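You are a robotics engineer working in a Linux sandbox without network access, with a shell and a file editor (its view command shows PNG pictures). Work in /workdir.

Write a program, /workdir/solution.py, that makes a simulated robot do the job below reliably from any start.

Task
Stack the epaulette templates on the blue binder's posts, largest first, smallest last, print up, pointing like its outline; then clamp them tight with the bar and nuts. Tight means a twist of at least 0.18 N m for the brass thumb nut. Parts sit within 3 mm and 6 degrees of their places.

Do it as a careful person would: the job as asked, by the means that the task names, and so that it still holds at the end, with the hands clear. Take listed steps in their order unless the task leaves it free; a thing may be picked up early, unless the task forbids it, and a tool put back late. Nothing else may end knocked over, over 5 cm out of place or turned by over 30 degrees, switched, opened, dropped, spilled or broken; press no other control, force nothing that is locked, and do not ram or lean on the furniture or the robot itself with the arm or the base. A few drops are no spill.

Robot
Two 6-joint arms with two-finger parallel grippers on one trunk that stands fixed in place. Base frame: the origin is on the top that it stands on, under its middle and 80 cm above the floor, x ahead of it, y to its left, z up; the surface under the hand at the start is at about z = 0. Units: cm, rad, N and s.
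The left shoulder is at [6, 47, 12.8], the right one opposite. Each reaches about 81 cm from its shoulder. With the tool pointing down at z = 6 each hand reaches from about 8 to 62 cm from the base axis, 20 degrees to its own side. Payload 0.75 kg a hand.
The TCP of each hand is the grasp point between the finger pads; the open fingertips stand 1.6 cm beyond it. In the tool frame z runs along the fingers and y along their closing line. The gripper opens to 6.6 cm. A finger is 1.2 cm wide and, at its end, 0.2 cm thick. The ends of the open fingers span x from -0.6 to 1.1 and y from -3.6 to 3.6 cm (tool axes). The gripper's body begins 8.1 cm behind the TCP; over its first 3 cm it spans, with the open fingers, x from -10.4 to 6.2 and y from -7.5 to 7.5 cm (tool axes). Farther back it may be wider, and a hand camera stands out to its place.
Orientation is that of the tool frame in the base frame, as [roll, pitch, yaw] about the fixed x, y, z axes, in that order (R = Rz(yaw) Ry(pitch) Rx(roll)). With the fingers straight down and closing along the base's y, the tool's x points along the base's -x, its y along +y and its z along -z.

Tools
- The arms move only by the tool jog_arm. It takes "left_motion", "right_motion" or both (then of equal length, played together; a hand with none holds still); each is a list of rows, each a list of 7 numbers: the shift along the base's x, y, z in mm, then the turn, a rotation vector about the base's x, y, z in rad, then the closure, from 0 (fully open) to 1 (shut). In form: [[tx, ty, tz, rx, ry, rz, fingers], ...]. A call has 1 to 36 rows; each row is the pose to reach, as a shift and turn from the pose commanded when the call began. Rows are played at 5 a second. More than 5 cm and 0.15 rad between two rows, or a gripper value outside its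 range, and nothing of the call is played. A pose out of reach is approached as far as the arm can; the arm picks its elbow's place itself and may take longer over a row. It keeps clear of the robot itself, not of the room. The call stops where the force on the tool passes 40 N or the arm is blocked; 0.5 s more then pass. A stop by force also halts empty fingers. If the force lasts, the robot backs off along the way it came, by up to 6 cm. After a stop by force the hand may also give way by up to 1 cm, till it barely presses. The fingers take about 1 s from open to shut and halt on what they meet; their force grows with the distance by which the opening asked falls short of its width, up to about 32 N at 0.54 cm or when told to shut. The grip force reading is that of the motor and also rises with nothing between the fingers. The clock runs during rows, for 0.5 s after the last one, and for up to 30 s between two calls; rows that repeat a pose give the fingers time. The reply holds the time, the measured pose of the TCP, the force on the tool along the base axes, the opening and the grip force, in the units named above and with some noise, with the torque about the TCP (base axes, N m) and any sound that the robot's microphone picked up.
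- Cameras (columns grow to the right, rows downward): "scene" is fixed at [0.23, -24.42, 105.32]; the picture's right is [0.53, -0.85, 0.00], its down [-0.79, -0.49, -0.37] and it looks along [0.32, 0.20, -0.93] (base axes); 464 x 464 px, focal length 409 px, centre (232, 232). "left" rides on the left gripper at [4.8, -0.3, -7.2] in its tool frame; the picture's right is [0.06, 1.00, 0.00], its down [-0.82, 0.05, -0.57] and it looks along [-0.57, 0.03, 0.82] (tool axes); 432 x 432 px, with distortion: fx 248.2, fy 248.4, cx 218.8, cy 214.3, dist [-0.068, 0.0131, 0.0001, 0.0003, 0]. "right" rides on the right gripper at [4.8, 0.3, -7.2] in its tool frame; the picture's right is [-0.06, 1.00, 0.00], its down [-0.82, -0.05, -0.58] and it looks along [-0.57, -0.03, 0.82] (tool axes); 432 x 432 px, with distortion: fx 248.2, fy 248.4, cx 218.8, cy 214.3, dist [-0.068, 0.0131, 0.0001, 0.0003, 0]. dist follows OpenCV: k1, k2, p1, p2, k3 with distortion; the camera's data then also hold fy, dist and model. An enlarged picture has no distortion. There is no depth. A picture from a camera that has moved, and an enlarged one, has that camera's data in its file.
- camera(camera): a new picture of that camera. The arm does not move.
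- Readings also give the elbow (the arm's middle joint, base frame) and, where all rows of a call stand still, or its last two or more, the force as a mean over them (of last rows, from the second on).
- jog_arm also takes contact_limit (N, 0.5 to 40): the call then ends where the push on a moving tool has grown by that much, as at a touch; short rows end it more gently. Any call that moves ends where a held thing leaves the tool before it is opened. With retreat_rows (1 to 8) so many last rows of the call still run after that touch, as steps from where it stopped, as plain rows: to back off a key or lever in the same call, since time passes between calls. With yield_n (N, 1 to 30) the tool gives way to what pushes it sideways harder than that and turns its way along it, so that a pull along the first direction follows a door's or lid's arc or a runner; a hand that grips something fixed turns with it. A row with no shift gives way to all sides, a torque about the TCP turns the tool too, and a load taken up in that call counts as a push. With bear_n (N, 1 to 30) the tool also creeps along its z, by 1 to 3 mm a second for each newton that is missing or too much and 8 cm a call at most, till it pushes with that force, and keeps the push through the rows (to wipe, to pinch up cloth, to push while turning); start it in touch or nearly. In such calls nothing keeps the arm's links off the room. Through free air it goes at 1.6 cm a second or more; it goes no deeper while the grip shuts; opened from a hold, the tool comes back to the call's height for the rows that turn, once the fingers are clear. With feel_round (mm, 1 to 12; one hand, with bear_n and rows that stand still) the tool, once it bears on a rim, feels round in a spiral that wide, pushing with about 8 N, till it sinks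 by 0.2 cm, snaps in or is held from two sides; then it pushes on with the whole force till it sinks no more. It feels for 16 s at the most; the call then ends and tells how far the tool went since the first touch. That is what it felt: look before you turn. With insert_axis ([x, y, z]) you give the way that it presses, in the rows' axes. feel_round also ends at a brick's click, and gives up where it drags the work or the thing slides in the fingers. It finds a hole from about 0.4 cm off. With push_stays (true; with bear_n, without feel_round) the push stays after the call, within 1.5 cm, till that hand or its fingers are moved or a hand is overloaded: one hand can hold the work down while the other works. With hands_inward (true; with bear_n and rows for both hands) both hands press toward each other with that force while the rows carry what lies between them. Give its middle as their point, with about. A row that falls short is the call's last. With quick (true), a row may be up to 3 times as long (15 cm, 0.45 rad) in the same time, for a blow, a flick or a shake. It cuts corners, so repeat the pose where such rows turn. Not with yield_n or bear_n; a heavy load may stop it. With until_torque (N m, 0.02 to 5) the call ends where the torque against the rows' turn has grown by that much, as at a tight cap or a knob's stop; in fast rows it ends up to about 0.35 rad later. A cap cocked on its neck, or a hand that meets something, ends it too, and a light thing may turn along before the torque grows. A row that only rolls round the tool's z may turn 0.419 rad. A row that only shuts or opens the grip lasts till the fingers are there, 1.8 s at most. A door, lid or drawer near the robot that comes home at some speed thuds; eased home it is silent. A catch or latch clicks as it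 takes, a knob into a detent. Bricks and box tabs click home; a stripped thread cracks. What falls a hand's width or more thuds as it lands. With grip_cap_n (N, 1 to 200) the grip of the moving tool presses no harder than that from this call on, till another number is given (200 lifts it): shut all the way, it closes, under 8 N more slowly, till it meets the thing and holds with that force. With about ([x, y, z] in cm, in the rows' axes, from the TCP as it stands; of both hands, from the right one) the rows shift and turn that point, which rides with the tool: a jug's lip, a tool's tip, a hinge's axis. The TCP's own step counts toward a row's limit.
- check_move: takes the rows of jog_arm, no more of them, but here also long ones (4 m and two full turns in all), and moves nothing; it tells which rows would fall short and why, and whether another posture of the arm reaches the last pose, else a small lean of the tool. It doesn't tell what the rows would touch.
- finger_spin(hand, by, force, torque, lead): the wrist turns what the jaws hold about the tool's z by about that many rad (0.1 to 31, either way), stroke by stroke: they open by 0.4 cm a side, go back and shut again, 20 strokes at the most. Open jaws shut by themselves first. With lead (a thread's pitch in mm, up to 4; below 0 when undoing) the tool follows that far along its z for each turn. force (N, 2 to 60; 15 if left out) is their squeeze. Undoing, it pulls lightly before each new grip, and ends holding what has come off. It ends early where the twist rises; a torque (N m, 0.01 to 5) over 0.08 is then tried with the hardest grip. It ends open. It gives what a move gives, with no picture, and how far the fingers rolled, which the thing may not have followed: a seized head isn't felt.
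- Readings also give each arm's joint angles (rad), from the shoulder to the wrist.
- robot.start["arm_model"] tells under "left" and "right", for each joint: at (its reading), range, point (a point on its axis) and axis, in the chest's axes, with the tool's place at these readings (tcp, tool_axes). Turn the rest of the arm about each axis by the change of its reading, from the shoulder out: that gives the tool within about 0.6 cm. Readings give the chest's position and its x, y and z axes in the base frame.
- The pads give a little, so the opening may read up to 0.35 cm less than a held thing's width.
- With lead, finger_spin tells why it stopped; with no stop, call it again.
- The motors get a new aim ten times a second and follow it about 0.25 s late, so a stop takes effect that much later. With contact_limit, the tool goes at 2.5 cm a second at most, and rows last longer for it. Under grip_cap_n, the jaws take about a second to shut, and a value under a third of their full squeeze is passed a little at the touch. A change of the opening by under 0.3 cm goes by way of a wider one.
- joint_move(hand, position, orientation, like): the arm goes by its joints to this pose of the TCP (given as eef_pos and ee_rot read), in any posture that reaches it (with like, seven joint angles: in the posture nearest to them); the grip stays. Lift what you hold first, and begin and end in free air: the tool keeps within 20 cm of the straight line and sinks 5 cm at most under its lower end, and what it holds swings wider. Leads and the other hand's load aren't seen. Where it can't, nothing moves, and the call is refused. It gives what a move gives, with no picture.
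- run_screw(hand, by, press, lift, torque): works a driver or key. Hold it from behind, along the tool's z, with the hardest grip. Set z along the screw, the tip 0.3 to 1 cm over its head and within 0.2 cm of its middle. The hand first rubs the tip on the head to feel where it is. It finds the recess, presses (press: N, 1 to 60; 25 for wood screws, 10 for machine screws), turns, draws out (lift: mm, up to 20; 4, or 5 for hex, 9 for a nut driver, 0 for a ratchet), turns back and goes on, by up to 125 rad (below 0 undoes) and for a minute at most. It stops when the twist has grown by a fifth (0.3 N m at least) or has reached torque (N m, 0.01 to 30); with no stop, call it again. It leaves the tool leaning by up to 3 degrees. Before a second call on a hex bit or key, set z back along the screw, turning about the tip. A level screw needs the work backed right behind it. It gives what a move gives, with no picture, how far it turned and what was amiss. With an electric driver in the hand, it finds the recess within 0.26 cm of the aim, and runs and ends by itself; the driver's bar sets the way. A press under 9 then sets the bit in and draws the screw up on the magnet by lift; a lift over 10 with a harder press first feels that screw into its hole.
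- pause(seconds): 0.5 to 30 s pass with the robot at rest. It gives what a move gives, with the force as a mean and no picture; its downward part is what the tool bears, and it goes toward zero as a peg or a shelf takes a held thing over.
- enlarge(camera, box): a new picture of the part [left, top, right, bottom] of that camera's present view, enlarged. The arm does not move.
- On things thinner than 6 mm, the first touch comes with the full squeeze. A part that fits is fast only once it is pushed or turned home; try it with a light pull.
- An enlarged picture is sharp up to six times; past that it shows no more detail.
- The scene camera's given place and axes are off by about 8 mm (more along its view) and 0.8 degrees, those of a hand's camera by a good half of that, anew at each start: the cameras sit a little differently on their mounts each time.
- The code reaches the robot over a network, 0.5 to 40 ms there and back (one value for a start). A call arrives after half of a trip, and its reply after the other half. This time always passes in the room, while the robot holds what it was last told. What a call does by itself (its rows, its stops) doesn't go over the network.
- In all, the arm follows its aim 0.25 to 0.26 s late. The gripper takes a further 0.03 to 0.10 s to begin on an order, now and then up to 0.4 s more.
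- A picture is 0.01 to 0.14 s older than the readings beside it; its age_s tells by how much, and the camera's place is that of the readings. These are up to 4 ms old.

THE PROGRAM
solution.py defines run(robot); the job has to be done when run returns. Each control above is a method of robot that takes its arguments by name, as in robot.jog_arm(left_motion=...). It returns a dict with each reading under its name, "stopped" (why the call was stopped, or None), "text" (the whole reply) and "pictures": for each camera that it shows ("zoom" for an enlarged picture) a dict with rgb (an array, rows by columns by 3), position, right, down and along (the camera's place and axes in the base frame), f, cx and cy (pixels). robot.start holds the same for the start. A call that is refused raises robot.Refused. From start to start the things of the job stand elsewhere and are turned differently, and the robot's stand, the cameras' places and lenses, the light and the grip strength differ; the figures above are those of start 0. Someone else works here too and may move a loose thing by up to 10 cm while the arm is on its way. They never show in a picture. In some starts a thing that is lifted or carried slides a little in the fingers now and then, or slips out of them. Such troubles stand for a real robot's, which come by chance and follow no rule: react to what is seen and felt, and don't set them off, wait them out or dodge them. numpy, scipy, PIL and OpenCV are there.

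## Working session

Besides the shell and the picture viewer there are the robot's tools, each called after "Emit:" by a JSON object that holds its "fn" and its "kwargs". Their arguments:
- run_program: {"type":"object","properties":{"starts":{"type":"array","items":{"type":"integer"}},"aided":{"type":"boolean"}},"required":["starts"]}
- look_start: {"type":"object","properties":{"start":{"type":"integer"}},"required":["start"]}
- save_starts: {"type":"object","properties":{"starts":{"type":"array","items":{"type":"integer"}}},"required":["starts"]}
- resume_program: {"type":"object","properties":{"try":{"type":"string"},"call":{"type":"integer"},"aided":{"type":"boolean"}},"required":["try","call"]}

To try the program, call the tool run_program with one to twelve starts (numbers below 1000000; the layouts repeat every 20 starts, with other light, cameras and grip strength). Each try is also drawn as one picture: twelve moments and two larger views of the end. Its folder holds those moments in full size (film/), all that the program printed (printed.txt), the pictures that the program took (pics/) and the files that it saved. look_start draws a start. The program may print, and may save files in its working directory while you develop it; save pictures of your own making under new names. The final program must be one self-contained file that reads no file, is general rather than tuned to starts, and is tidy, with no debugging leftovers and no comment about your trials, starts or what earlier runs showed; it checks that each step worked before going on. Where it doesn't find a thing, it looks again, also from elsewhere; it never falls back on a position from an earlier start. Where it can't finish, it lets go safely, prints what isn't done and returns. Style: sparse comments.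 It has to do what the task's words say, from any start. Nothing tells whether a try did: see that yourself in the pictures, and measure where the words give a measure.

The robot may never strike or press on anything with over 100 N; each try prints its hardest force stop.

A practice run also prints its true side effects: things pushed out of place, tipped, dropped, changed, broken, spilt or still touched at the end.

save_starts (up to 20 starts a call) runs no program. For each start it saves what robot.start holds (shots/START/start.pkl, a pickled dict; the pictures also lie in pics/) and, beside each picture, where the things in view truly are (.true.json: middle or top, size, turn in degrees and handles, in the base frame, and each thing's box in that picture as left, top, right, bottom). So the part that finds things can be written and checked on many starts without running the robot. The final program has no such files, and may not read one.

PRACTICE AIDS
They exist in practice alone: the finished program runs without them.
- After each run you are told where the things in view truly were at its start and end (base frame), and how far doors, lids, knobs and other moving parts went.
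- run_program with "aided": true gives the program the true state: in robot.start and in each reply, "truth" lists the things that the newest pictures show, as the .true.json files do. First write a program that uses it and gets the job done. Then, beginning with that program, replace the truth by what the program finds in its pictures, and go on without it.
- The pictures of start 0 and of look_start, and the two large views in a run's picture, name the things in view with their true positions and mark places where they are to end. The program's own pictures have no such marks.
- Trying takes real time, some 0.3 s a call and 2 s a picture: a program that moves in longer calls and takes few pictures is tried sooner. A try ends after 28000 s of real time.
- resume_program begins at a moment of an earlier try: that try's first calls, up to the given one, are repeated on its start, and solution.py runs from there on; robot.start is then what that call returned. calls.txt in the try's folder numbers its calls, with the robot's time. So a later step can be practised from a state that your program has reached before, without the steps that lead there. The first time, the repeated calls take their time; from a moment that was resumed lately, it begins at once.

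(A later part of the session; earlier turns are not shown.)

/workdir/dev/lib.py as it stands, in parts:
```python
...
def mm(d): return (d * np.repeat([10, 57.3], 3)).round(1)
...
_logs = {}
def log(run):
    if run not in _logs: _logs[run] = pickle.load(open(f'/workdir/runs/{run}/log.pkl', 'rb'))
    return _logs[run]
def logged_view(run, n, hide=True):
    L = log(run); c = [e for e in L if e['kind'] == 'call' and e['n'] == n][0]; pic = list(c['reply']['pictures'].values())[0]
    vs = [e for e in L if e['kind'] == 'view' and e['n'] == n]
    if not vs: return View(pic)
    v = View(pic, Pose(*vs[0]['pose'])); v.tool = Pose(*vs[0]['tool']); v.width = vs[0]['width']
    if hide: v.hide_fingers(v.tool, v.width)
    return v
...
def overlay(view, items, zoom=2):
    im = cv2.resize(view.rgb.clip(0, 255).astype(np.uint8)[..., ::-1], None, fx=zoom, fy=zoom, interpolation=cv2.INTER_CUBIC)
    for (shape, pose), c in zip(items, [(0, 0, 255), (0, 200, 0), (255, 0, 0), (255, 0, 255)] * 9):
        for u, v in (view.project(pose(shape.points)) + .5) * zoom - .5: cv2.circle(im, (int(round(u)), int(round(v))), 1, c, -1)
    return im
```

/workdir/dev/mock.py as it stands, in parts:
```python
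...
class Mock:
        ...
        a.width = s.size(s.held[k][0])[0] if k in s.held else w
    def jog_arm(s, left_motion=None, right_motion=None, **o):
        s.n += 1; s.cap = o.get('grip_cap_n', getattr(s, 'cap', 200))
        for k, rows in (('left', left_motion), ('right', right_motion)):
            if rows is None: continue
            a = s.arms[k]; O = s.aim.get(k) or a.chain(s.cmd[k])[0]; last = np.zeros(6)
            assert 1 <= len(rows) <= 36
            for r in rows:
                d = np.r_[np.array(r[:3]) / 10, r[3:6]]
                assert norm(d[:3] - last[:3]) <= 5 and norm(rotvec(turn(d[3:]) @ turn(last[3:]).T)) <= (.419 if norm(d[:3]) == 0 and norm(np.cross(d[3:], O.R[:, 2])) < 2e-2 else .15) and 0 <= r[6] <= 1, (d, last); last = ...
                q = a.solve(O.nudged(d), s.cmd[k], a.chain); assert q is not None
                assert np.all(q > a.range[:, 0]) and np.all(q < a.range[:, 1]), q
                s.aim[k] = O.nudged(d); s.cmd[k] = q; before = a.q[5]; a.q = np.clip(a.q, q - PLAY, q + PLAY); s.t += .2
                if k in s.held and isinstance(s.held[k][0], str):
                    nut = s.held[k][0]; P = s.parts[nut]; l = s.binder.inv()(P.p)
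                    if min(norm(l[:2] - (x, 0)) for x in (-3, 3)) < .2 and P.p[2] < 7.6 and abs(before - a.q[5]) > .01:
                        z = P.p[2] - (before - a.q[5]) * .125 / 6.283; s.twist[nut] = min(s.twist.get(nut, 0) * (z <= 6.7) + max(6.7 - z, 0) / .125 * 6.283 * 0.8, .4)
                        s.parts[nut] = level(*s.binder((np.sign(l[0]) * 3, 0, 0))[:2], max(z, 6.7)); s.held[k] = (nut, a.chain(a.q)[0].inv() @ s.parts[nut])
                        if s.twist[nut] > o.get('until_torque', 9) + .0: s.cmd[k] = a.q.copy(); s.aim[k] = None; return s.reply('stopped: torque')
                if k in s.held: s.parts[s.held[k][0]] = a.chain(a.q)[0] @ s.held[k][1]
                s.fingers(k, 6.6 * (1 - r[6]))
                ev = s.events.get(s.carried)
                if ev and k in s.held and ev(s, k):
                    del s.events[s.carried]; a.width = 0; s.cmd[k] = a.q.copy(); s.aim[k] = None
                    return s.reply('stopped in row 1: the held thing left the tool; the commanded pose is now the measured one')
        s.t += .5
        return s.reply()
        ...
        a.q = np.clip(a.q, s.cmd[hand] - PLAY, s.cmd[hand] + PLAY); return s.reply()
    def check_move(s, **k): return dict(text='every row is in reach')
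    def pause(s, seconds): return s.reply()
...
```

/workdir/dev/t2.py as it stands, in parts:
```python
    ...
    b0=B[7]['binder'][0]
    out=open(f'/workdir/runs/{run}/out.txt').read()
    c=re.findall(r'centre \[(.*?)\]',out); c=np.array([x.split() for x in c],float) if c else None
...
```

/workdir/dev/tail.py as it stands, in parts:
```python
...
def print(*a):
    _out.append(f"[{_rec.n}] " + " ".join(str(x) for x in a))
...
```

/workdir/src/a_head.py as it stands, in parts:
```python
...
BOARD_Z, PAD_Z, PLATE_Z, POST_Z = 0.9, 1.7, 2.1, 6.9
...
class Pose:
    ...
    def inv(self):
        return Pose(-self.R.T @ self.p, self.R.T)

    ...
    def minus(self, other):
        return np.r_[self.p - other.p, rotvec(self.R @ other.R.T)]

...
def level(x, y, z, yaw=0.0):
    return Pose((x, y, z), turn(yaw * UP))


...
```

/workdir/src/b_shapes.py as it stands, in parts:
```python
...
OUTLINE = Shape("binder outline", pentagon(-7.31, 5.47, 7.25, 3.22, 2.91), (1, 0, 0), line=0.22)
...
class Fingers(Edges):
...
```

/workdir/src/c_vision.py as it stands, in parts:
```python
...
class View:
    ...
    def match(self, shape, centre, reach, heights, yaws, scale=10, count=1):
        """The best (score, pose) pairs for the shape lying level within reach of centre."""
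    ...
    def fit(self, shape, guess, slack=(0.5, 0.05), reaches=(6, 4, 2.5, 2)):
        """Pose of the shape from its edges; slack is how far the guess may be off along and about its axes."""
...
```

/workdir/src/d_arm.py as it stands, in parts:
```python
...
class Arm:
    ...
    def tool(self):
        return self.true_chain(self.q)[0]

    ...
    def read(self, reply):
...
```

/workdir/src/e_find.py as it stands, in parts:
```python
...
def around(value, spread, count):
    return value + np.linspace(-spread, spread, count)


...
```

View /tmp/o.png

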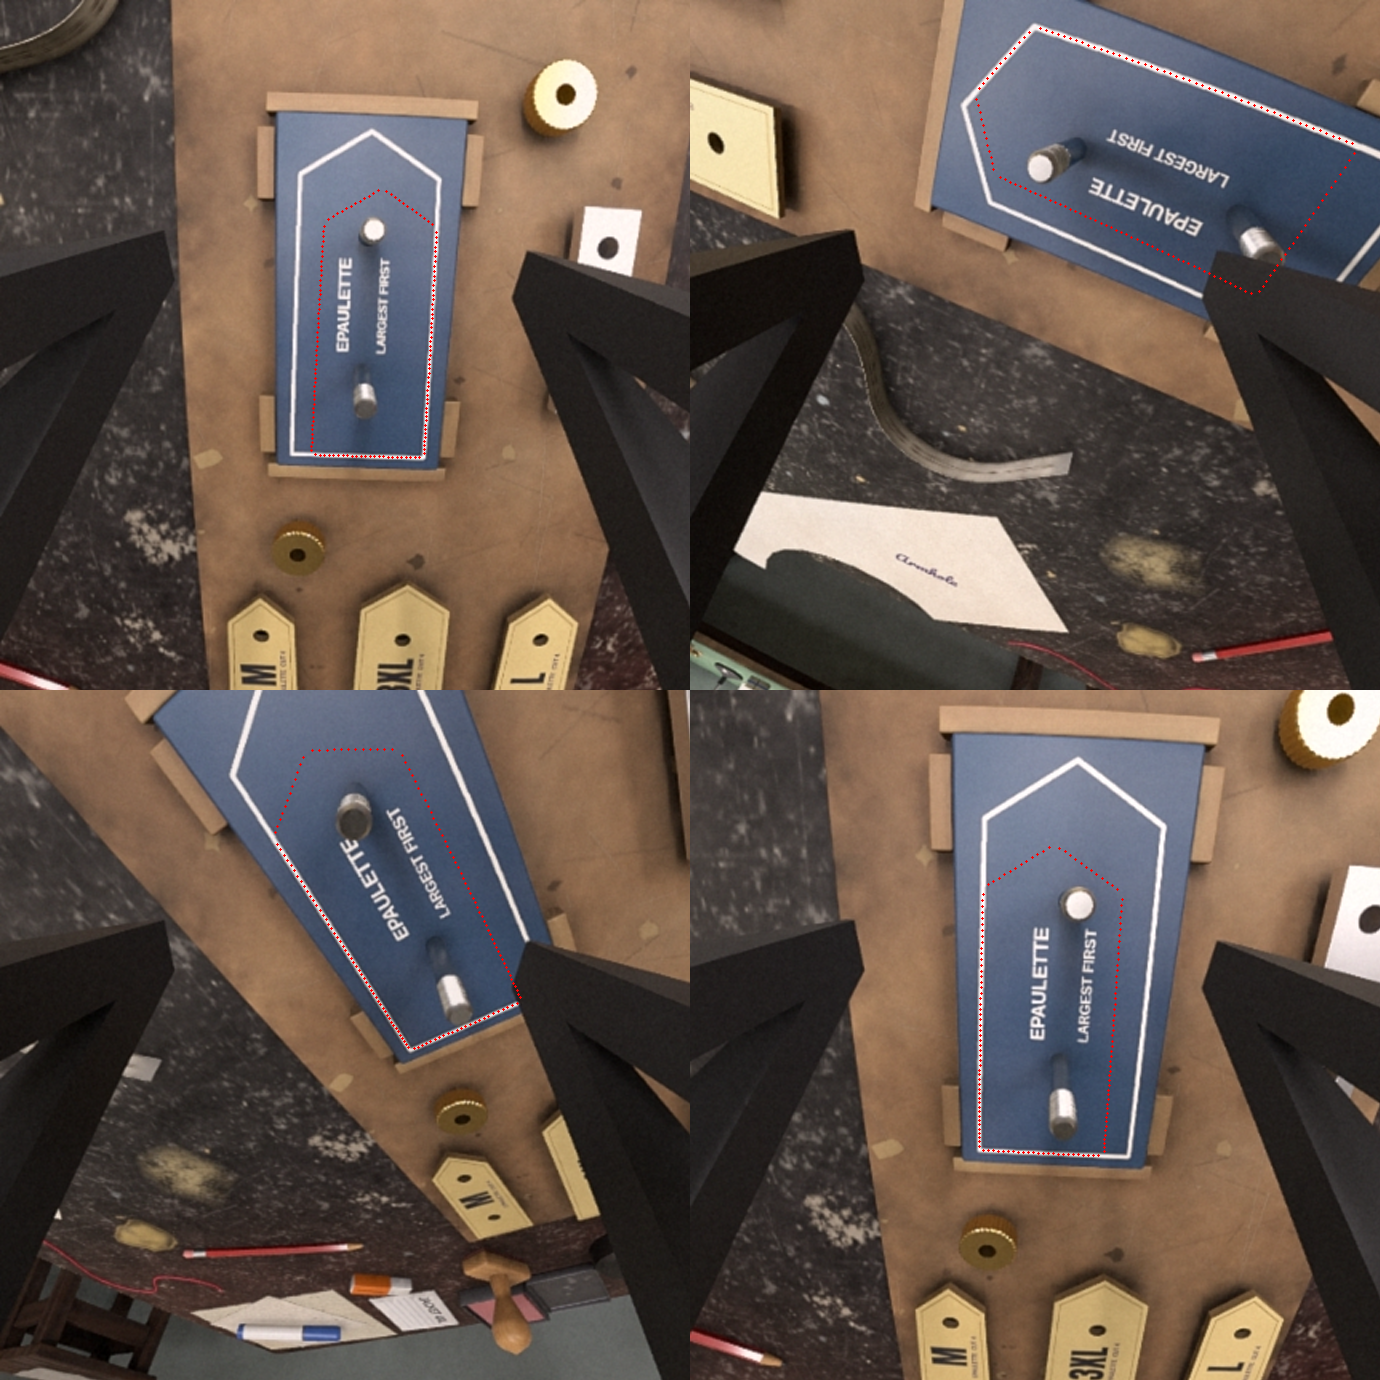

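```bash
cd /workdir && ls runs/022_start45 runs/022_start45/pics; cat runs/022_start45/calls.txt | cut -c1-200 | head -20; cat > /tmp/a.py <<'E'
exec(open('dev/lib.py').read())
for run in ('022_start45','022_start59','022_start44'):
    L=log(run); s=L[0]['reply']
    print(run,s['chest position'],s['left_eef_pos'],{k:(p['f'],p.get('fy'),p['cx'],p['cy'],p.get('dist'),p['rgb'].shape,p['position']) for k,p in s['pictures'].items()})
for n in (8,10,12,14):
    v=logged_view('022_start45',n)
    b=level(35.5,7.8,2.1,np.radians(-89.7))
    g=v.match(OUTLINE,b.p,5,around(PLATE_Z,5,21),around(b.yaw,.2,15))[0]
    f=v.fit(OUTLINE,v.fit(OUTLINE,g[1],(0.8,0.08),(12,9,6)).pose)
    print(g[0],f.support,mm(f.pose.minus(b)),v.pose.p,v.tool.p)
E
python3 /tmp/a.py; grep -h "binder left\|binder right" runs/02[12]_*/out.txt runs/019_*/out.txt | grep "^\[\(8\|9\|1[0-9]\)\]" | awk '{print}' | grep -v " 0\.[0-9] \+-\?0\.[0-9] " | head -40
```

```text
runs/022_start45:
calls.txt
film
film.png
log.pkl
out.txt
pics
printed.txt
solution.py

runs/022_start45/pics:
000_left.json
000_left.png
000_right.json
000_right.png
000_scene.json
000_scene.png
006_scene.json
006_scene.png
007_zoom.json
007_zoom.png
009_left.json
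009_left.png
012_left.json
012_left.png
014_left.json
014_left.png
017_left.json
017_left.png
020_zoom.json
020_zoom.png
1 0.8 s joint_move
2 1.5 s joint_move
3 3.5 s jog_arm
4 7.5 s jog_arm
5 7.5 s camera
6 7.6 s enlarge
7 12.4 s jog_arm
8 12.4 s camera
9 16.8 s jog_arm
10 16.8 s camera
11 20.0 s jog_arm
12 20.0 s camera
13 23.0 s jog_arm
14 23.0 s camera
15 23.9 s jog_arm
16 27.9 s jog_arm
17 27.9 s enlarge
022_start45 [-0.0, 0.01, 12.79] [33.3, 33.06, 25.07] {'scene': (603.0, None, 232.0, 232.0, None, (464, 464, 3), array([50.04, 17.81, 95.86])), 'right': (248.2, 248.4, 218.8, 214.3, array([-0.07,  0.01,  0.  ,  0.  ,  0.  ]), (432, 432, 3), array([23.91, -1.89, 28.97])), 'left': (248.2, 248.4, 218.8, 214.3, array([-0.07,  0.01,  0.  ,  0.  ,  0.  ]), (432, 432, 3), array([28.69, 32.71, 32.34]))}
022_start59 [0.02, -0.0, 12.81] [30.89, 32.69, 33.35] {'scene': (367.3, None, 232.0, 232.0, None, (464, 464, 3), array([  2.82,  -2.04, 105.3 ])), 'right': (248.2, 248.4, 218.8, 214.3, array([-0.07,  0.01,  0.  ,  0.  ,  0.  ]), (432, 432, 3), array([ 34.97, -46.68,  27.41])), 'left': (248.2, 248.4, 218.8, 214.3, array([-0.07,  0.01,  0.  ,  0.  ,  0.  ]), (432, 432, 3), array([26.26, 32.38, 40.63]))}
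022_start44 [-0.01, 0.01, 12.78] [28.43, 21.17, 31.66] {'scene': (434.6, None, 232.0, 232.0, None, (464, 464, 3), array([ -3.43, -14.16, 106.24])), 'right': (248.2, 248.4, 218.8, 214.3, array([-0.07,  0.01,  0.  ,  0.  ,  0.  ]), (432, 432, 3), array([ 34.93, -46.72,  27.41])), 'left': (248.2, 248.4, 218.8, 214.3, array([-0.07,  0.01,  0.  ,  0.  ,  0.  ]), (432, 432, 3), array([23.81, 20.8 , 38.91]))}
0.8286808133125305 1.0 [-10.7   4.4  28.   -2.2   1.9   0.6] [35.77  6.71 22.48] [35.39  7.99 13.97]
0.595200777053833 0.954954954954955 [-25.3   9.4  24.1  -2.4   1.8   0.7] [31.23  8.38 19.39] [35.71  7.71 12.06]
0.6267331838607788 0.9380530973451328 [-21.7  -2.6  21.4  -2.1   2.3   0.2] [33.03  3.69 18.57] [35.45  7.75 11.37]
0.8496606945991516 1.0 [-11.1   2.8  26.3  -1.9   1.8   0.7] [35.63  5.34 19.  ] [35.37  7.7  10.72]
[8]   binder left 1.00 1.00 [  4.9 -11.5   9.4  -0.4  -1.3  -2.2]
[12]   binder left 1.00 1.00 [ 0.3  0.   0.4 -0.   0.   0.1]
[14]   binder left 1.00 1.00 [-0.1 -0.  -0.  -0.2 -0.   0. ]
[17]   binder right 1.00 1.00 [ 15.7  -3.5 -13.6  -2.9  -2.9   2.6]
[8]   binder left 1.00 1.00 [-3.4 14.6 10.1 -2.1  3.8  2. ]
[17]   binder right 1.00 1.00 [-8.4 -0.7 10.1  1.2 -2.8  0.8]
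[8]   binder left 1.00 1.00 [19.2  2.7 -2.4 -0.5 -1.7  0.7]
[17]   binder right 1.00 1.00 [17.7  2.5 -6.1 -1.2 -2.8  6.6]
[12]   binder left 0.51 0.88 [-14.2  19.8 -10.6  -0.2   2.7   0.7]
[14]   binder left 0.50 1.00 [-7.1 23.2 -5.4 -0.3  2.3  1. ]
[8]   binder left 1.00 1.00 [-13.9 -14.3  -2.9  -0.9   0.7  -0.1]
[14]   binder left 1.00 1.00 [ 0.  -0.1 -0.1  0.  -0.2  0. ]
[17]   binder right 1.00 1.00 [  7.7 -15.2   1.8  -2.3  -3.4   4.9]
[8]   binder left 1.00 1.00 [-4.4  5.1 -4.2 -2.4 -0.  -0.4]
[14]   binder left 1.00 1.00 [ 0.1  0.   0.1 -0.  -0.1  0.1]
[17]   binder right 1.00 1.00 [ 2.7 -6.2 -6.3 -1.1  0.7  0.6]
[8]   binder left 1.00 1.00 [-13.3 -41.7  13.1  -2.7  -1.1  -0.1]
[14]   binder left 1.00 1.00 [-0.1 -0.2  0.  -0.3  0.1  0.1]
[17]   binder right 1.00 1.00 [  2.7 -15.1  -6.4  -1.8  -1.5   1.9]
[8]   binder left 1.00 1.00 [-4.5  8.9  7.  -0.1  4.8  3.1]
[10]   binder left 1.00 0.86 [-0.3 -0.4  0.  -0.3  0.3 -0.1]
[14]   binder left 1.00 1.00 [-0.1 -0.1 -0.1 -0.1  0.   0. ]
[17]   binder right 1.00 1.00 [ -9.1   0.6 -15.   -2.9  -4.8  -1.2]
[8]   binder left 1.00 1.00 [-0.1 -2.4  6.1 -1.2  0.5  0.8]
[17]   binder right 1.00 1.00 [-4.  -5.2 -5.1 -0.4  1.3 -0.5]
[8]   binder left 1.00 1.00 [-7.   0.2  4.  -0.8  2.6  1.2]
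[17]   binder right 1.00 1.00 [-12.2   1.8  13.4   1.    1.2  -2.9]
[8]   binder left 1.00 1.00 [ 3.4 34.3 -1.2 -0.1  2.4  2.2]
[14]   binder left 1.00 1.00 [-0.2  0.1  0.  -0.1 -0.  -0. ]
[17]   binder right 1.00 1.00 [-4.  11.2 -7.7 -0.5 -4.2 -0. ]
[8]   binder left 1.00 1.00 [-11.4 -13.7   0.7  -2.7  -1.3  -3.6]
[12]   binder left 1.00 0.96 [-1.3  0.2 -0.  -0.   0.8 -0. ]
[17]   binder right 1.00 1.00 [ 0.4 -6.9 -5.1 -1.2 -1.5  1.1]
[8]   binder left 1.00 1.00 [  0.1 -17.3  -4.8  -1.   -1.4  -1.8]
[17]   binder right 1.00 1.00 [ 0.7  5.2 -3.3 -1.5 -0.5 -1.4]
[19]   binder right 1.00 0.79 [ 0.8  0.   0.  -0.2 -0.5 -0.3]
[8]   binder left 1.00 1.00 [15.5 15.9 -7.6 -0.2 -1.5 -1.6]
[14]   binder left 1.00 1.00 [-0.3 -0.  -0.  -0.1  0.  -0. ]
[17]   binder right 1.00 1.00 [ 14.7  -1.8 -16.3  -2.9  -3.3   2.1]
[8]   binder left 1.00 1.00 [-6.4 21.3 11.7 -1.8  3.8  1.9]
```

```bash
cd /workdir && cat > /tmp/a.py <<'E'
exec(open('dev/lib.py').read())
import os
for run in sorted(os.path.basename(r) for r in glob.glob('runs/022_*')+glob.glob('runs/019_*')):
    L=log(run); 
    class R: start=L[0]['reply']
    vs=[e for e in L if e['kind']=='view']
    out=[]
    for side in ('left','right'):
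        e=[e for e in vs if e['side']==side]
        if not e: continue
        v=logged_view(run,e[0]['n'],False)
        fit=v.fit(Fingers(v.width),v.tool,(0.5,0.004),(24,16,10,6,4,2.5,2))
        d=(v.pose.inv()@fit.pose).p-(v.pose.inv()@v.tool).p
        out.append(f"{side} {fit.support:.2f} {(10*d).round(1)}")
    print(run,*out)
    _logs.clear()
E
python3 /tmp/a.py; grep -h "errors" runs/022_*/out.txt
```

```text
019_start20 left 0.80 [-3.3  2.2  6.4] right 0.87 [ 1.3 -7.  -0.4]
019_start21 left 0.88 [3.6 4.9 9.7] right 1.00 [ 2.4 -2.   9.2]
019_start23 left 0.75 [ 0.7  2.3 -9.3] right 0.92 [-2.2 -3.5  0. ]
019_start24 left 0.78 [-0.3  3.1 -3.6] right 0.93 [-2.8 -0.3  2.3]
019_start26 left 0.73 [ 4.4 -6.9 -1.2] right 0.95 [  0.5  -0.5 -10. ]
019_start28 left 0.67 [2.7 4.5 5.6] right 0.98 [-1.6 -0.1  1.6]
019_start29 left 0.68 [  5.1   2.2 -11. ] right 0.90 [ 1.1  3.6 -3.1]
019_start33 left 0.82 [-0.9  3.8  1.2] right 0.88 [-2.  -1.2  1.2]
019_start35 left 0.77 [-0.7 -5.4  3.5] right 0.95 [ 3.2  5.4 -7. ]
019_start36 left 0.82 [-4.1 -1.1  8.1] right 0.92 [ 0.2 -3.4 -0.8]
019_start37 left 0.75 [ 1.9  0.  -4. ] right 0.97 [ -1.    1.5 -11.4]
019_start39 left 0.85 [-1.1  3.1 -0.4] right 0.97 [ 5.1 -7.4 -4.6]
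022_start41 left 0.78 [ 3.6  4.2 -8.7] right 1.00 [ 7.1 -2.3  6.2]
022_start43 left 0.68 [ 3.3 -2.2 -9.4] right 0.97 [-0.9  0.2 -5.1]
022_start44 left 0.80 [ 0.4 -2.8  1.8] right 1.00 [ 1.3 -0.7  5.2]
022_start45 left 0.40 [ 4.  -3.6 -9.2]
022_start48 left 0.72 [-4.2  2.7  5.7] right 0.98 [-0.6  3.4 -6.7]
022_start49 left 0.85 [1.2 3.1 8.7] right 0.95 [ 2.7 -4.3  3.7]
022_start52 left 0.43 [ 1.7 -5.4 -2.9] right 0.97 [1.  3.8 3. ]
022_start53 left 0.78 [ 0.2  3.1 -6.2] right 0.83 [-1.2 -4.5  2.7]
022_start54 left 0.77 [-1.9  3.7 -3.5] right 0.97 [-1.  -0.7  4.3]
022_start55 left 0.82 [-0.1  3.5 -2.5] right 0.97 [-2.9 -1.1 -9.1]
022_start58 left 0.77 [-2.2  1.   1.2] right 0.98 [-3.8 -3.3  3.1]
022_start59 left 0.67 [-1.6  1.   4.6] right 0.97 [ 0.1 -1.6  2.4]
[14]   errors [-0.1  0.1  0.   0.7  0.3  1.5] [-0.14 -0.32  0.96] [34.28  3.93  2.1 ] -90.4
[23]   errors [-0.7 -0.1 -0.   3.3 -0.9  1. ] [ 0.23 -0.66 -0.62] [34.59  4.33  2.1 ] -90.0
[14]   errors [ 0.4  0.  -0.1 -4.4 -1.4  0.7] [-0.7  -0.28  0.65] [30.44 14.76  2.1 ] -89.0
[23]   errors [-0.9  0.2  0.   1.8  1.4  1.5] [-0.24  0.03  0.45] [29.65 14.18  2.1 ] -90.1
[14]   errors [ 0.2 -0.   0.   1.7  1.8 -2.2] [-0.14 -0.02 -0.33] [28.39  3.57  2.1 ] -91.0
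[23]   errors [-0.  -0.1  0.1  0.8 -0.6  5.5] [ 0.22 -0.11 -0.48] [29.38  4.07  2.1 ] -89.7
[14]   errors [-0.2  0.   0.1 -1.4  0.1  0.6] [ 0.52  0.39 -0.35] [29.84 14.43  2.1 ] -89.3
[23]   errors [-0.  -0.1 -0.1  1.5 -1.8  4.9] [-0.08  0.05  0.75] [29.91 14.39  2.1 ] -89.0
[14]   errors [ 0.1  0.1  0.  -2.3  0.8  1.8] [ 0.77 -0.17 -0.52] [29.63 14.43  2.1 ] -89.7
[23]   errors [ 0.3  0.  -0.1 -0.3 -1.6  0.2] [-0.08 -0.27 -0.51] [29.71 14.25  2.1 ] -89.5
[14]   errors [-0.4  0.1  0.1 -1.3  1.7  1.2] [-0.76  0.02  0.51] [34.64 -0.39  2.1 ] -89.7
[23]   errors [-0.2 -0.  -0.1  1.9 -1.   1.1] [ 0.51 -0.06 -0.02] [34.54 -0.5   2.1 ] -89.7
[14]   errors [ 0.2  0.  -0.1 -2.9 -2.5 -1.7] [-0.12 -0.01  0.66] [30.83 14.53  2.1 ] -88.9
[23]   errors [-1.5 -0.2 -0.1  5.5  0.5 -0.7] [-0.21  0.14 -0.48] [29.67 14.32  2.1 ] -90.8
[14]   errors [ 0.   0.1  0.  -1.5 -0.   0.2] [0.1  0.17 0.47] [34.74 14.34  2.1 ] -89.8
[23]   errors [ 0.4 -0.1 -0.2 -0.9 -0.6 -0.6] [ 0.18  0.13 -0.4 ] [34.71 14.12  2.1 ] -89.8
[14]   errors [ 0.1  0.1 -0.1 -1.9 -1.1 -0.7] [0.13 0.03 0.38] [30.09 14.5   2.1 ] -89.3
[23]   errors [-0.2  0.1 -0.1 -0.   1.1 -2.3] [-0.62  0.23  0.67] [29.45 14.08  2.1 ] -90.4
[14]   errors [ 0.4  0.1 -0.  -1.6 -1.3 -1.5] [ 0.16  0.19 -0.06] [34.86  9.13  2.1 ] -89.9
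[23]   errors [-1.3 -0.1  0.   3.2  2.2  0.3] [-0.14  0.37 -0.46] [34.19  9.07  2.1 ] -90.7
[14]   errors [-0.2  0.1  0.1 -2.5  1.1  4.9] [ 0.34  0.13 -0.34] [34.72  9.74  2.1 ] -89.7
[23]   errors [-0.1 -0.  -0.1  1.4 -0.3  1.7] [ 0.   -0.04 -0.3 ] [34.33  9.45  2.1 ] -90.2
```

Emit:
{"fn": "save_starts", "kwargs": {"starts": [45]}}

```text
shots/45: start.pkl, pics/000_scene.true.json, pics/000_right.true.json, pics/000_left.true.json
```

```bash
cd /workdir && python3 - <<'E'
import json
for t in json.load(open('shots/45/pics/000_scene.true.json'))['things']:
    print({k:v for k,v in t.items() if k!='box'})
E
```

```text
{'name': 'epaulette template', 'centre': [31.5, 30.8, 1.9], 'size': [13.8, 5.5, 0.4], 'yaw': -90.0, 'tilt': 0, 'foot_top_z': [1.7, 2.1]}
{'name': 'epaulette template', 'centre': [23.5, -12.8, 1.9], 'size': [13.2, 5.2, 0.4], 'yaw': -90.0, 'tilt': 0, 'foot_top_z': [1.7, 2.1]}
{'name': 'epaulette template', 'centre': [39.5, -12.8, 1.9], 'size': [12.6, 4.9, 0.4], 'yaw': -90.0, 'tilt': 0, 'foot_top_z': [1.7, 2.1]}
{'name': 'epaulette template', 'centre': [23.5, 30.8, 1.9], 'size': [12.0, 4.6, 0.4], 'yaw': -90.0, 'tilt': 0, 'foot_top_z': [1.7, 2.1]}
{'name': 'epaulette template', 'centre': [39.5, 30.8, 1.9], 'size': [11.4, 4.3, 0.4], 'yaw': -90.0, 'tilt': 0, 'foot_top_z': [1.7, 2.1]}
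{'name': 'epaulette template', 'centre': [31.5, -12.8, 1.9], 'size': [10.8, 4.0, 0.4], 'yaw': -90.0, 'tilt': 0, 'foot_top_z': [1.7, 2.1]}
{'name': 'clamp bar', 'centre': [24.0, 9.0, 2.1], 'size': [9.4, 2.6, 0.8], 'yaw': -90.0, 'tilt': 0, 'foot_top_z': [1.7, 2.5]}
{'name': 'brass thumb nut', 'centre': [37.4, 22.0, 1.6], 'size': [2.8, 2.8, 1.4], 'yaw': 12.0, 'tilt': 0, 'foot_top_z': [0.9, 2.3]}
{'name': 'brass thumb nut', 'centre': [26.6, -0.1, 1.6], 'size': [2.8, 2.8, 1.4], 'yaw': -31.0, 'tilt': 0, 'foot_top_z': [0.9, 2.3]}
{'name': 'template binder', 'centre': [34.5, 9.0, 3.9], 'size': [16.0, 8.0, 6.0], 'yaw': -90.0, 'tilt': 0, 'foot_top_z': [0.9, 6.9]}
{'name': 'template board', 'centre': [31.5, 9.0, 0.9], 'size': [61.0, 23.6, 1.7], 'yaw': -90.0, 'tilt': 0, 'foot_top_z': [0.0, 1.7]}
{'name': 'rubber stamp', 'centre': [43.0, 46.0, 3.9], 'size': [6.2, 3.2, 7.8], 'yaw': 115.0, 'tilt': 0, 'foot_top_z': [0.0, 7.8], 'handles': [[43.0, 46.0, 6.1]]}
{'name': 'iron pattern weight', 'centre': [24.0, 45.0, 2.4], 'size': [6.6, 6.6, 4.8], 'yaw': 90.0, 'tilt': 0, 'foot_top_z': [0.0, 4.8]}
{'name': 'iron pattern weight', 'centre': [31.5, 49.5, 2.4], 'size': [6.6, 6.6, 4.8], 'yaw': 90.0, 'tilt': 0, 'foot_top_z': [0.0, 4.8]}
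{'name': 'pen pot', 'centre': [25.0, 59.0, 4.9], 'size': [8.0, 8.0, 9.8], 'yaw': 90.0, 'tilt': 0, 'foot_top_z': [0.0, 9.8]}
{'name': 'eraser', 'centre': [55.0, 45.0, 0.6], 'size': [6.2, 2.2, 1.2], 'yaw': 140.0, 'tilt': 0, 'foot_top_z': [0.0, 1.2]}
```

```bash
cd /workdir && cat > /tmp/a.py <<'E'
exec(open('dev/lib.py').read())
import os
for run in sorted(os.path.basename(r) for r in glob.glob('runs/022_*')+glob.glob('runs/019_*')):
    L=log(run); 
    vs=[e for e in L if e['kind']=='view']
    out=[]
    for side in ('left','right'):
      for e in [e for e in vs if e['side']==side][:1]:
        v=logged_view(run,e['n'],False)
        gs=[Pose(v.tool.p+d*v.pose.R[:,2],v.tool.R) for d in (0,-1,1,-2,2,-3,3)]
        fits=[v.fit(Fingers(v.width),g,(0.5,0.004),(24,16,10,6,4,2.5,2)) for g in gs]
        fit=max(fits,key=lambda f:f.support)
        d=(v.pose.inv()@fit.pose).p-(v.pose.inv()@v.tool).p
        out.append(f"{side} {fits[0].support:.2f} {fit.support:.2f} {(10*d).round(1)}")
    print(run,*out)
    if run[-2:] in('45','52'):
        v=logged_view(run,vs[0]['n'],False)
        gs=[Pose(v.tool.p+d*v.pose.R[:,2],v.tool.R) for d in (0,-1,1,-2,2,-3,3)]
        fit=max([v.fit(Fingers(v.width),g,(0.5,0.004),(24,16,10,6,4,2.5,2)) for g in gs],key=lambda f:f.support)
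        cv2.imwrite(f'/tmp/f{run[-2:]}.png',overlay(v,[(Fingers(v.width),fit.pose),(Fingers(v.width),v.tool)],1.7))
    _logs.clear()
cv2.imwrite('/tmp/o.png',np.hstack([cv2.imread('/tmp/f45.png'),cv2.imread('/tmp/f52.png')]))
E
python3 /tmp/a.py
```

```text
019_start20 left 0.80 0.80 [-3.3  2.2  6.4] right 0.87 0.87 [ 1.3 -7.  -0.4]
019_start21 left 0.88 0.88 [3.6 4.9 9.7] right 1.00 1.00 [ 2.4 -2.   9.2]
019_start23 left 0.75 0.75 [ 0.7  2.3 -9.3] right 0.92 0.92 [-2.2 -3.5  0. ]
019_start24 left 0.78 0.78 [-0.3  3.1 -3.6] right 0.93 0.93 [-2.8 -0.3  2.3]
019_start26 left 0.73 0.73 [ 4.4 -6.9 -1.2] right 0.95 0.95 [  0.5  -0.5 -10. ]
019_start28 left 0.67 0.67 [2.7 4.5 5.6] right 0.98 0.98 [-1.6 -0.1  1.6]
019_start29 left 0.68 0.68 [  5.1   2.2 -11. ] right 0.90 0.90 [ 1.1  3.6 -3.1]
019_start33 left 0.82 0.82 [-0.9  3.8  1.2] right 0.88 0.88 [-2.  -1.2  1.2]
019_start35 left 0.77 0.77 [-0.7 -5.4  3.5] right 0.95 0.95 [ 3.2  5.4 -7. ]
019_start36 left 0.82 0.82 [-4.1 -1.1  8.1] right 0.92 0.92 [ 0.2 -3.4 -0.8]
019_start37 left 0.75 0.75 [ 1.9  0.  -4. ] right 0.97 0.97 [ -1.    1.5 -11.4]
019_start39 left 0.85 0.85 [-1.1  3.1 -0.4] right 0.97 0.97 [ 5.1 -7.4 -4.6]
022_start41 left 0.78 0.78 [ 3.6  4.2 -8.7] right 1.00 1.00 [ 7.1 -2.3  6.2]
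022_start43 left 0.68 0.68 [ 3.3 -2.2 -9.4] right 0.97 0.97 [-0.9  0.2 -5.1]
022_start44 left 0.80 0.80 [ 0.4 -2.8  1.8] right 1.00 1.00 [ 1.3 -0.7  5.2]
022_start45 left 0.40 0.75 [ -1.    0.4 -23.7]
022_start48 left 0.72 0.72 [-4.2  2.7  5.7] right 0.98 0.98 [-0.6  3.4 -6.7]
022_start49 left 0.85 0.85 [1.2 3.1 8.7] right 0.95 0.95 [ 2.7 -4.3  3.7]
022_start52 left 0.43 0.63 [-0.2 -3.8 -8.8] right 0.97 0.97 [1.  3.8 3. ]
022_start53 left 0.78 0.78 [ 0.2  3.1 -6.2] right 0.83 0.83 [-1.2 -4.5  2.7]
022_start54 left 0.77 0.77 [-1.9  3.7 -3.5] right 0.97 0.97 [-1.  -0.7  4.3]
022_start55 left 0.82 0.82 [-0.1  3.5 -2.5] right 0.97 0.97 [-2.9 -1.1 -9.1]
022_start58 left 0.77 0.77 [-2.2  1.   1.2] right 0.98 0.98 [-3.8 -3.3  3.1]
022_start59 left 0.67 0.67 [-1.6  1.   4.6] right 0.97 0.97 [ 0.1 -1.6  2.4]
```

View /tmp/o.png

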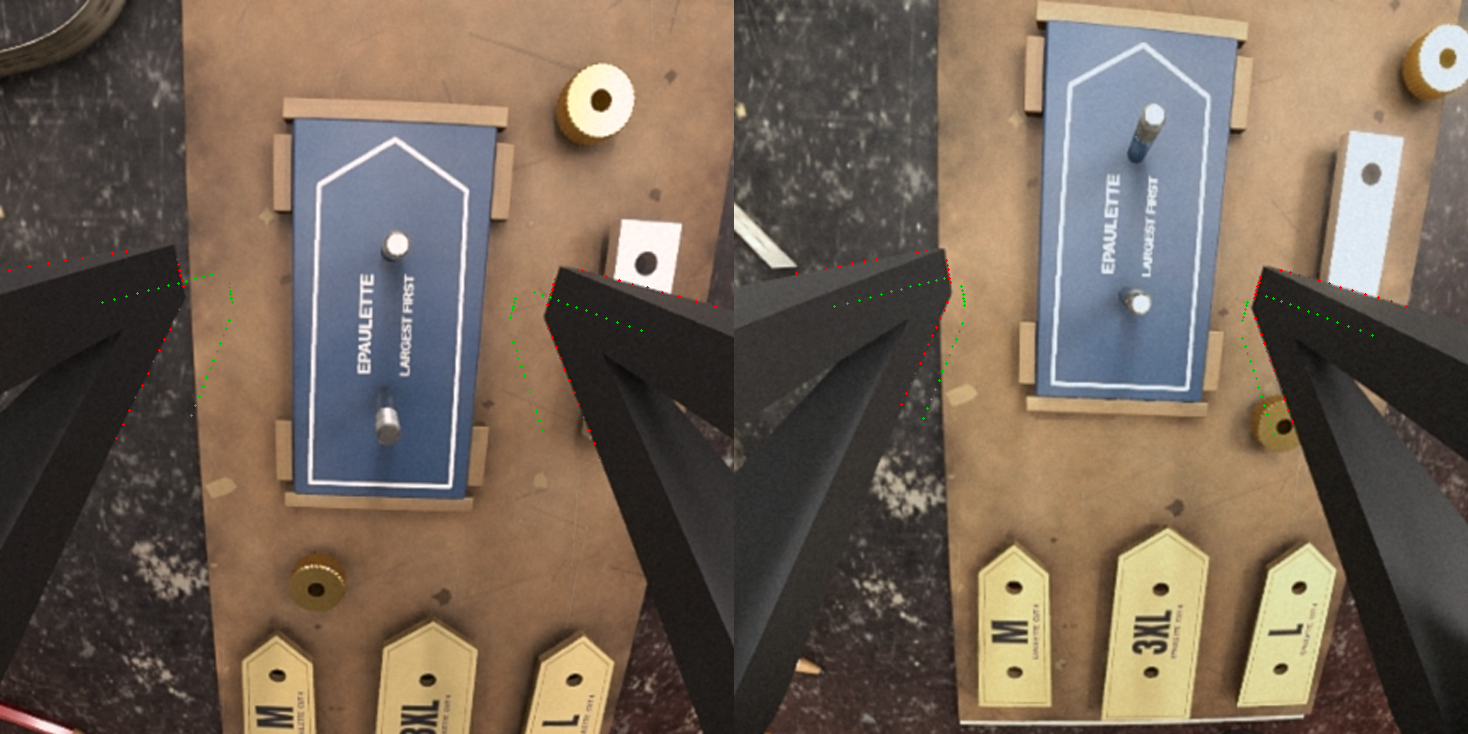

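```bash
cd /workdir && cat > /tmp/a.py <<'E'
exec(open('dev/lib.py').read())
ims=[]
for n in (274,287,295,298):
    v=logged_view('022_start59',n)
    im=v.rgb.clip(0,255).astype(np.uint8)[...,::-1]
    ims.append(cv2.resize(im,(700,700),interpolation=cv2.INTER_CUBIC))
cv2.imwrite('/tmp/o.png',np.vstack([np.hstack(ims[:2]),np.hstack(ims[2:])]))
L=log('022_start59')
for e in L:
    if e['kind']=='call' and 276<=e['n']<=281:
        r=e['reply']; print(e['n'],e['name'],r.get('t'),r.get('left_eef_pos'),r.get('left_width'),r.get('left_finger_force'),r['stopped'],r['text'][-200:].replace('\n',' | '))
E
python3 /tmp/a.py
```

```text
276 jog_arm 344.1 [23.72, 9.2, 3.68] 4.07 0.1 None 82] | right_elbow: [-2.3, -48.2, 42.2] | left joints allow a turn about the tool's z of: [5.585, -0.524] | chest position: [0.02, -0.0, 12.81] | chest axes: [[1.0, 0.0, 0.0], [0.0, 1.0, 0.0], [0.0, 0.0, 1.0]]
277 jog_arm 345.4 [23.79, 9.26, 3.65] 2.48 30.0 None 82] | right_elbow: [-2.3, -48.2, 42.2] | left joints allow a turn about the tool's z of: [5.585, -0.524] | chest position: [0.02, -0.0, 12.81] | chest axes: [[1.0, 0.0, 0.0], [0.0, 1.0, 0.0], [0.0, 0.0, 1.0]]
278 jog_arm 346.7 [23.74, 9.0, 11.08] 0.0 0.0 None 82] | right_elbow: [-2.3, -48.2, 42.2] | left joints allow a turn about the tool's z of: [5.585, -0.349] | chest position: [0.02, -0.0, 12.81] | chest axes: [[1.0, 0.0, 0.0], [0.0, 1.0, 0.0], [0.0, 0.0, 1.0]]
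279 jog_arm 347.6 [24.17, 8.72, 11.02] 0.0 18.9 stopped in row 2 (left hand): the held thing left the tool; the commanded pose is now the measured one est position: [0.02, -0.0, 12.81] | chest axes: [[1.0, 0.0, 0.0], [0.0, 1.0, 0.0], [0.0, 0.0, 1.0]] | stopped in row 2 (left hand): the held thing left the tool; the commanded pose is now the measured one
280 jog_arm 348.9 [24.0, 8.73, 11.0] 0.0 19.1 None 82] | right_elbow: [-2.3, -48.2, 42.2] | left joints allow a turn about the tool's z of: [5.585, -0.524] | chest position: [0.02, -0.0, 12.81] | chest axes: [[1.0, 0.0, 0.0], [0.0, 1.0, 0.0], [0.0, 0.0, 1.0]]
281 jog_arm 349.6 [23.91, 8.94, 11.96] 0.0 18.7 None 82] | right_elbow: [-2.3, -48.2, 42.2] | left joints allow a turn about the tool's z of: [5.585, -0.349] | chest position: [0.02, -0.0, 12.81] | chest axes: [[1.0, 0.0, 0.0], [0.0, 1.0, 0.0], [0.0, 0.0, 1.0]]
```

View /tmp/o.png

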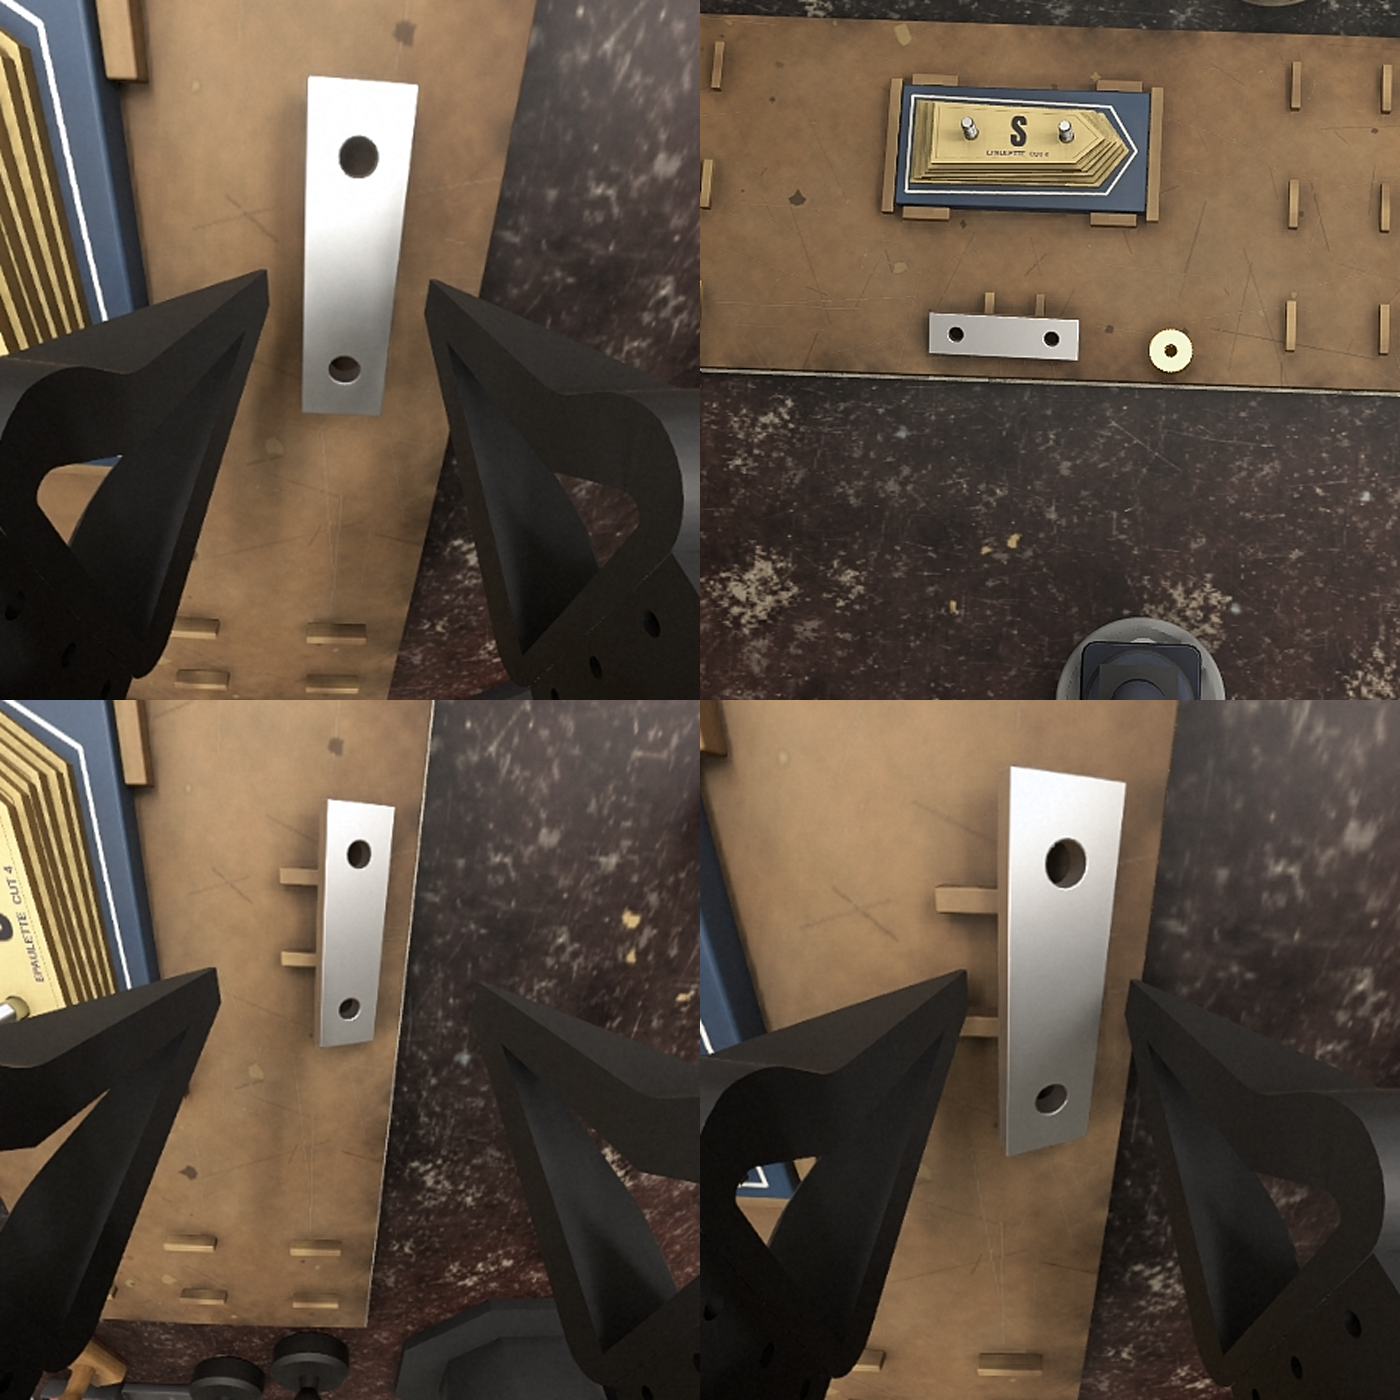

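```bash
cd /workdir
cat > /tmp/a.py <<'E'
exec(open('dev/lib.py').read())
import os,re
for run in sorted(os.path.basename(r) for r in glob.glob('runs/022_*')+glob.glob('runs/01[5-9]_*')+glob.glob('runs/02[01]_*')):
    if not os.path.exists(f'runs/{run}/log.pkl'): continue
    L=[e for e in log(run) if e['kind']=='call' and e['name']!='camera' and e['name']!='check_move' and 'left_width' in e['reply']]
    out=open(f'runs/{run}/out.txt').read().split('\n')
    for i,e in enumerate(L):
        if e['reply']['stopped'] and 'left the tool' in e['reply']['stopped']:
            side='left' if 'left_motion' in e['args'] else 'right'
            step=[l for l in out if '==' in l and int(l[1:l.index(']')])<=e['n']][-1]
            nxt=[l for l in out if ('sight' in l or ' nut ' in l) and int(l[1:l.index(']')])>e['n']][:1]
            print(run,step.split('==')[1][:24],[(x['reply']['t'],round(x['reply'][side+'_eef_pos'][2],1),x['reply'][side+'_width'],x['reply'][side+'_finger_force']) for x in L[i-2:i+1]],nxt)
    _logs.clear()
E
python3 /tmp/a.py
```

```text
015_start18  stack the template S 33 [(345.9, 2.7, 5.17, 0.0), (347.1, 2.7, 3.58, 24.9), (349.0, 10.2, 0.0, 17.5)] ['[290]   sight template S 1.00 1.00 [ 31.24 -12.65   2.09] [-90.4   0.6]']
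015_start18  stack the template S 33 [(347.1, 2.7, 3.58, 24.9), (349.0, 10.2, 0.0, 17.5), (349.7, 10.2, 0.0, 17.6)] ['[290]   sight template S 1.00 1.00 [ 31.24 -12.65   2.09] [-90.4   0.6]']
015_start2  tighten the first nut 4 [(566.5, 7.8, 4.16, 0.1), (568.6, 7.8, 2.72, 10.1), (574.3, 7.7, 0.72, 1.7)] ['[425] TROUBLE the nut is not seen on its post']
018_start18  stack the template 2XL  [(117.0, 2.8, 6.6, 0.0), (118.8, 2.8, 4.78, 24.5), (121.1, 10.4, 0.0, 20.1)] ['[97]   sight template 2XL 1.00 1.00 [ 23.05 -12.43   2.04] [-89.8   0.3]']
018_start18  check that the first nu [(807.0, 7.8, 2.54, 25.2), (807.8, 7.9, 0.0, 13.2), (808.5, 7.9, 0.0, 12.8)] []
019_start21  stack the template M 22 [(233.7, 3.0, 3.86, 32.3), (235.1, 10.6, 2.81, 0.0), (236.0, 10.5, 0.0, 24.4)] ['[186]   sight template M 0.55 1.00 [34.81  4.9   5.71] [-90.2   7.9]']
019_start28  stack the template S 28 [(296.6, 2.7, 3.57, 22.9), (297.9, 9.9, 0.91, 0.1), (298.8, 9.9, 0.0, 16.6)] ['[260]   sight template S 1.00 1.00 [26.83 -6.7   2.08] [-89.2   0.4]']
019_start33  put on the first nut 42 [(455.3, 5.4, 2.65, 33.2), (456.2, 11.0, 2.65, 32.8), (458.2, 11.4, 0.0, 23.9)] ['[365]   nut 1.00 1.00 [38.19 10.09  2.3 ] 0']
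019_start33  put on the second nut 4 [(513.2, 2.7, 2.61, 33.7), (514.3, 5.7, 2.65, 0.0), (515.5, 10.3, 0.0, 26.1)] ['[409]   noted thumb nut [20.12  6.91  2.3 ] 0 0 False']
019_start37  put on the first nut 33 [(364.0, 3.0, 2.63, 28.7), (365.2, 6.5, 1.4, 0.1), (366.2, 8.7, 0.0, 22.9)] ['[287]   noted thumb nut [23.05 21.5   2.3 ] 0 0 False']
022_start59  stack the clamp bar 331 [(345.4, 3.6, 2.48, 30.0), (346.7, 11.1, 0.0, 0.0), (347.6, 11.0, 0.0, 18.9)] ['[295]   sight clamp bar 0.72 1.00 [21.82  9.76  0.68] [-91.    0.7]']
```

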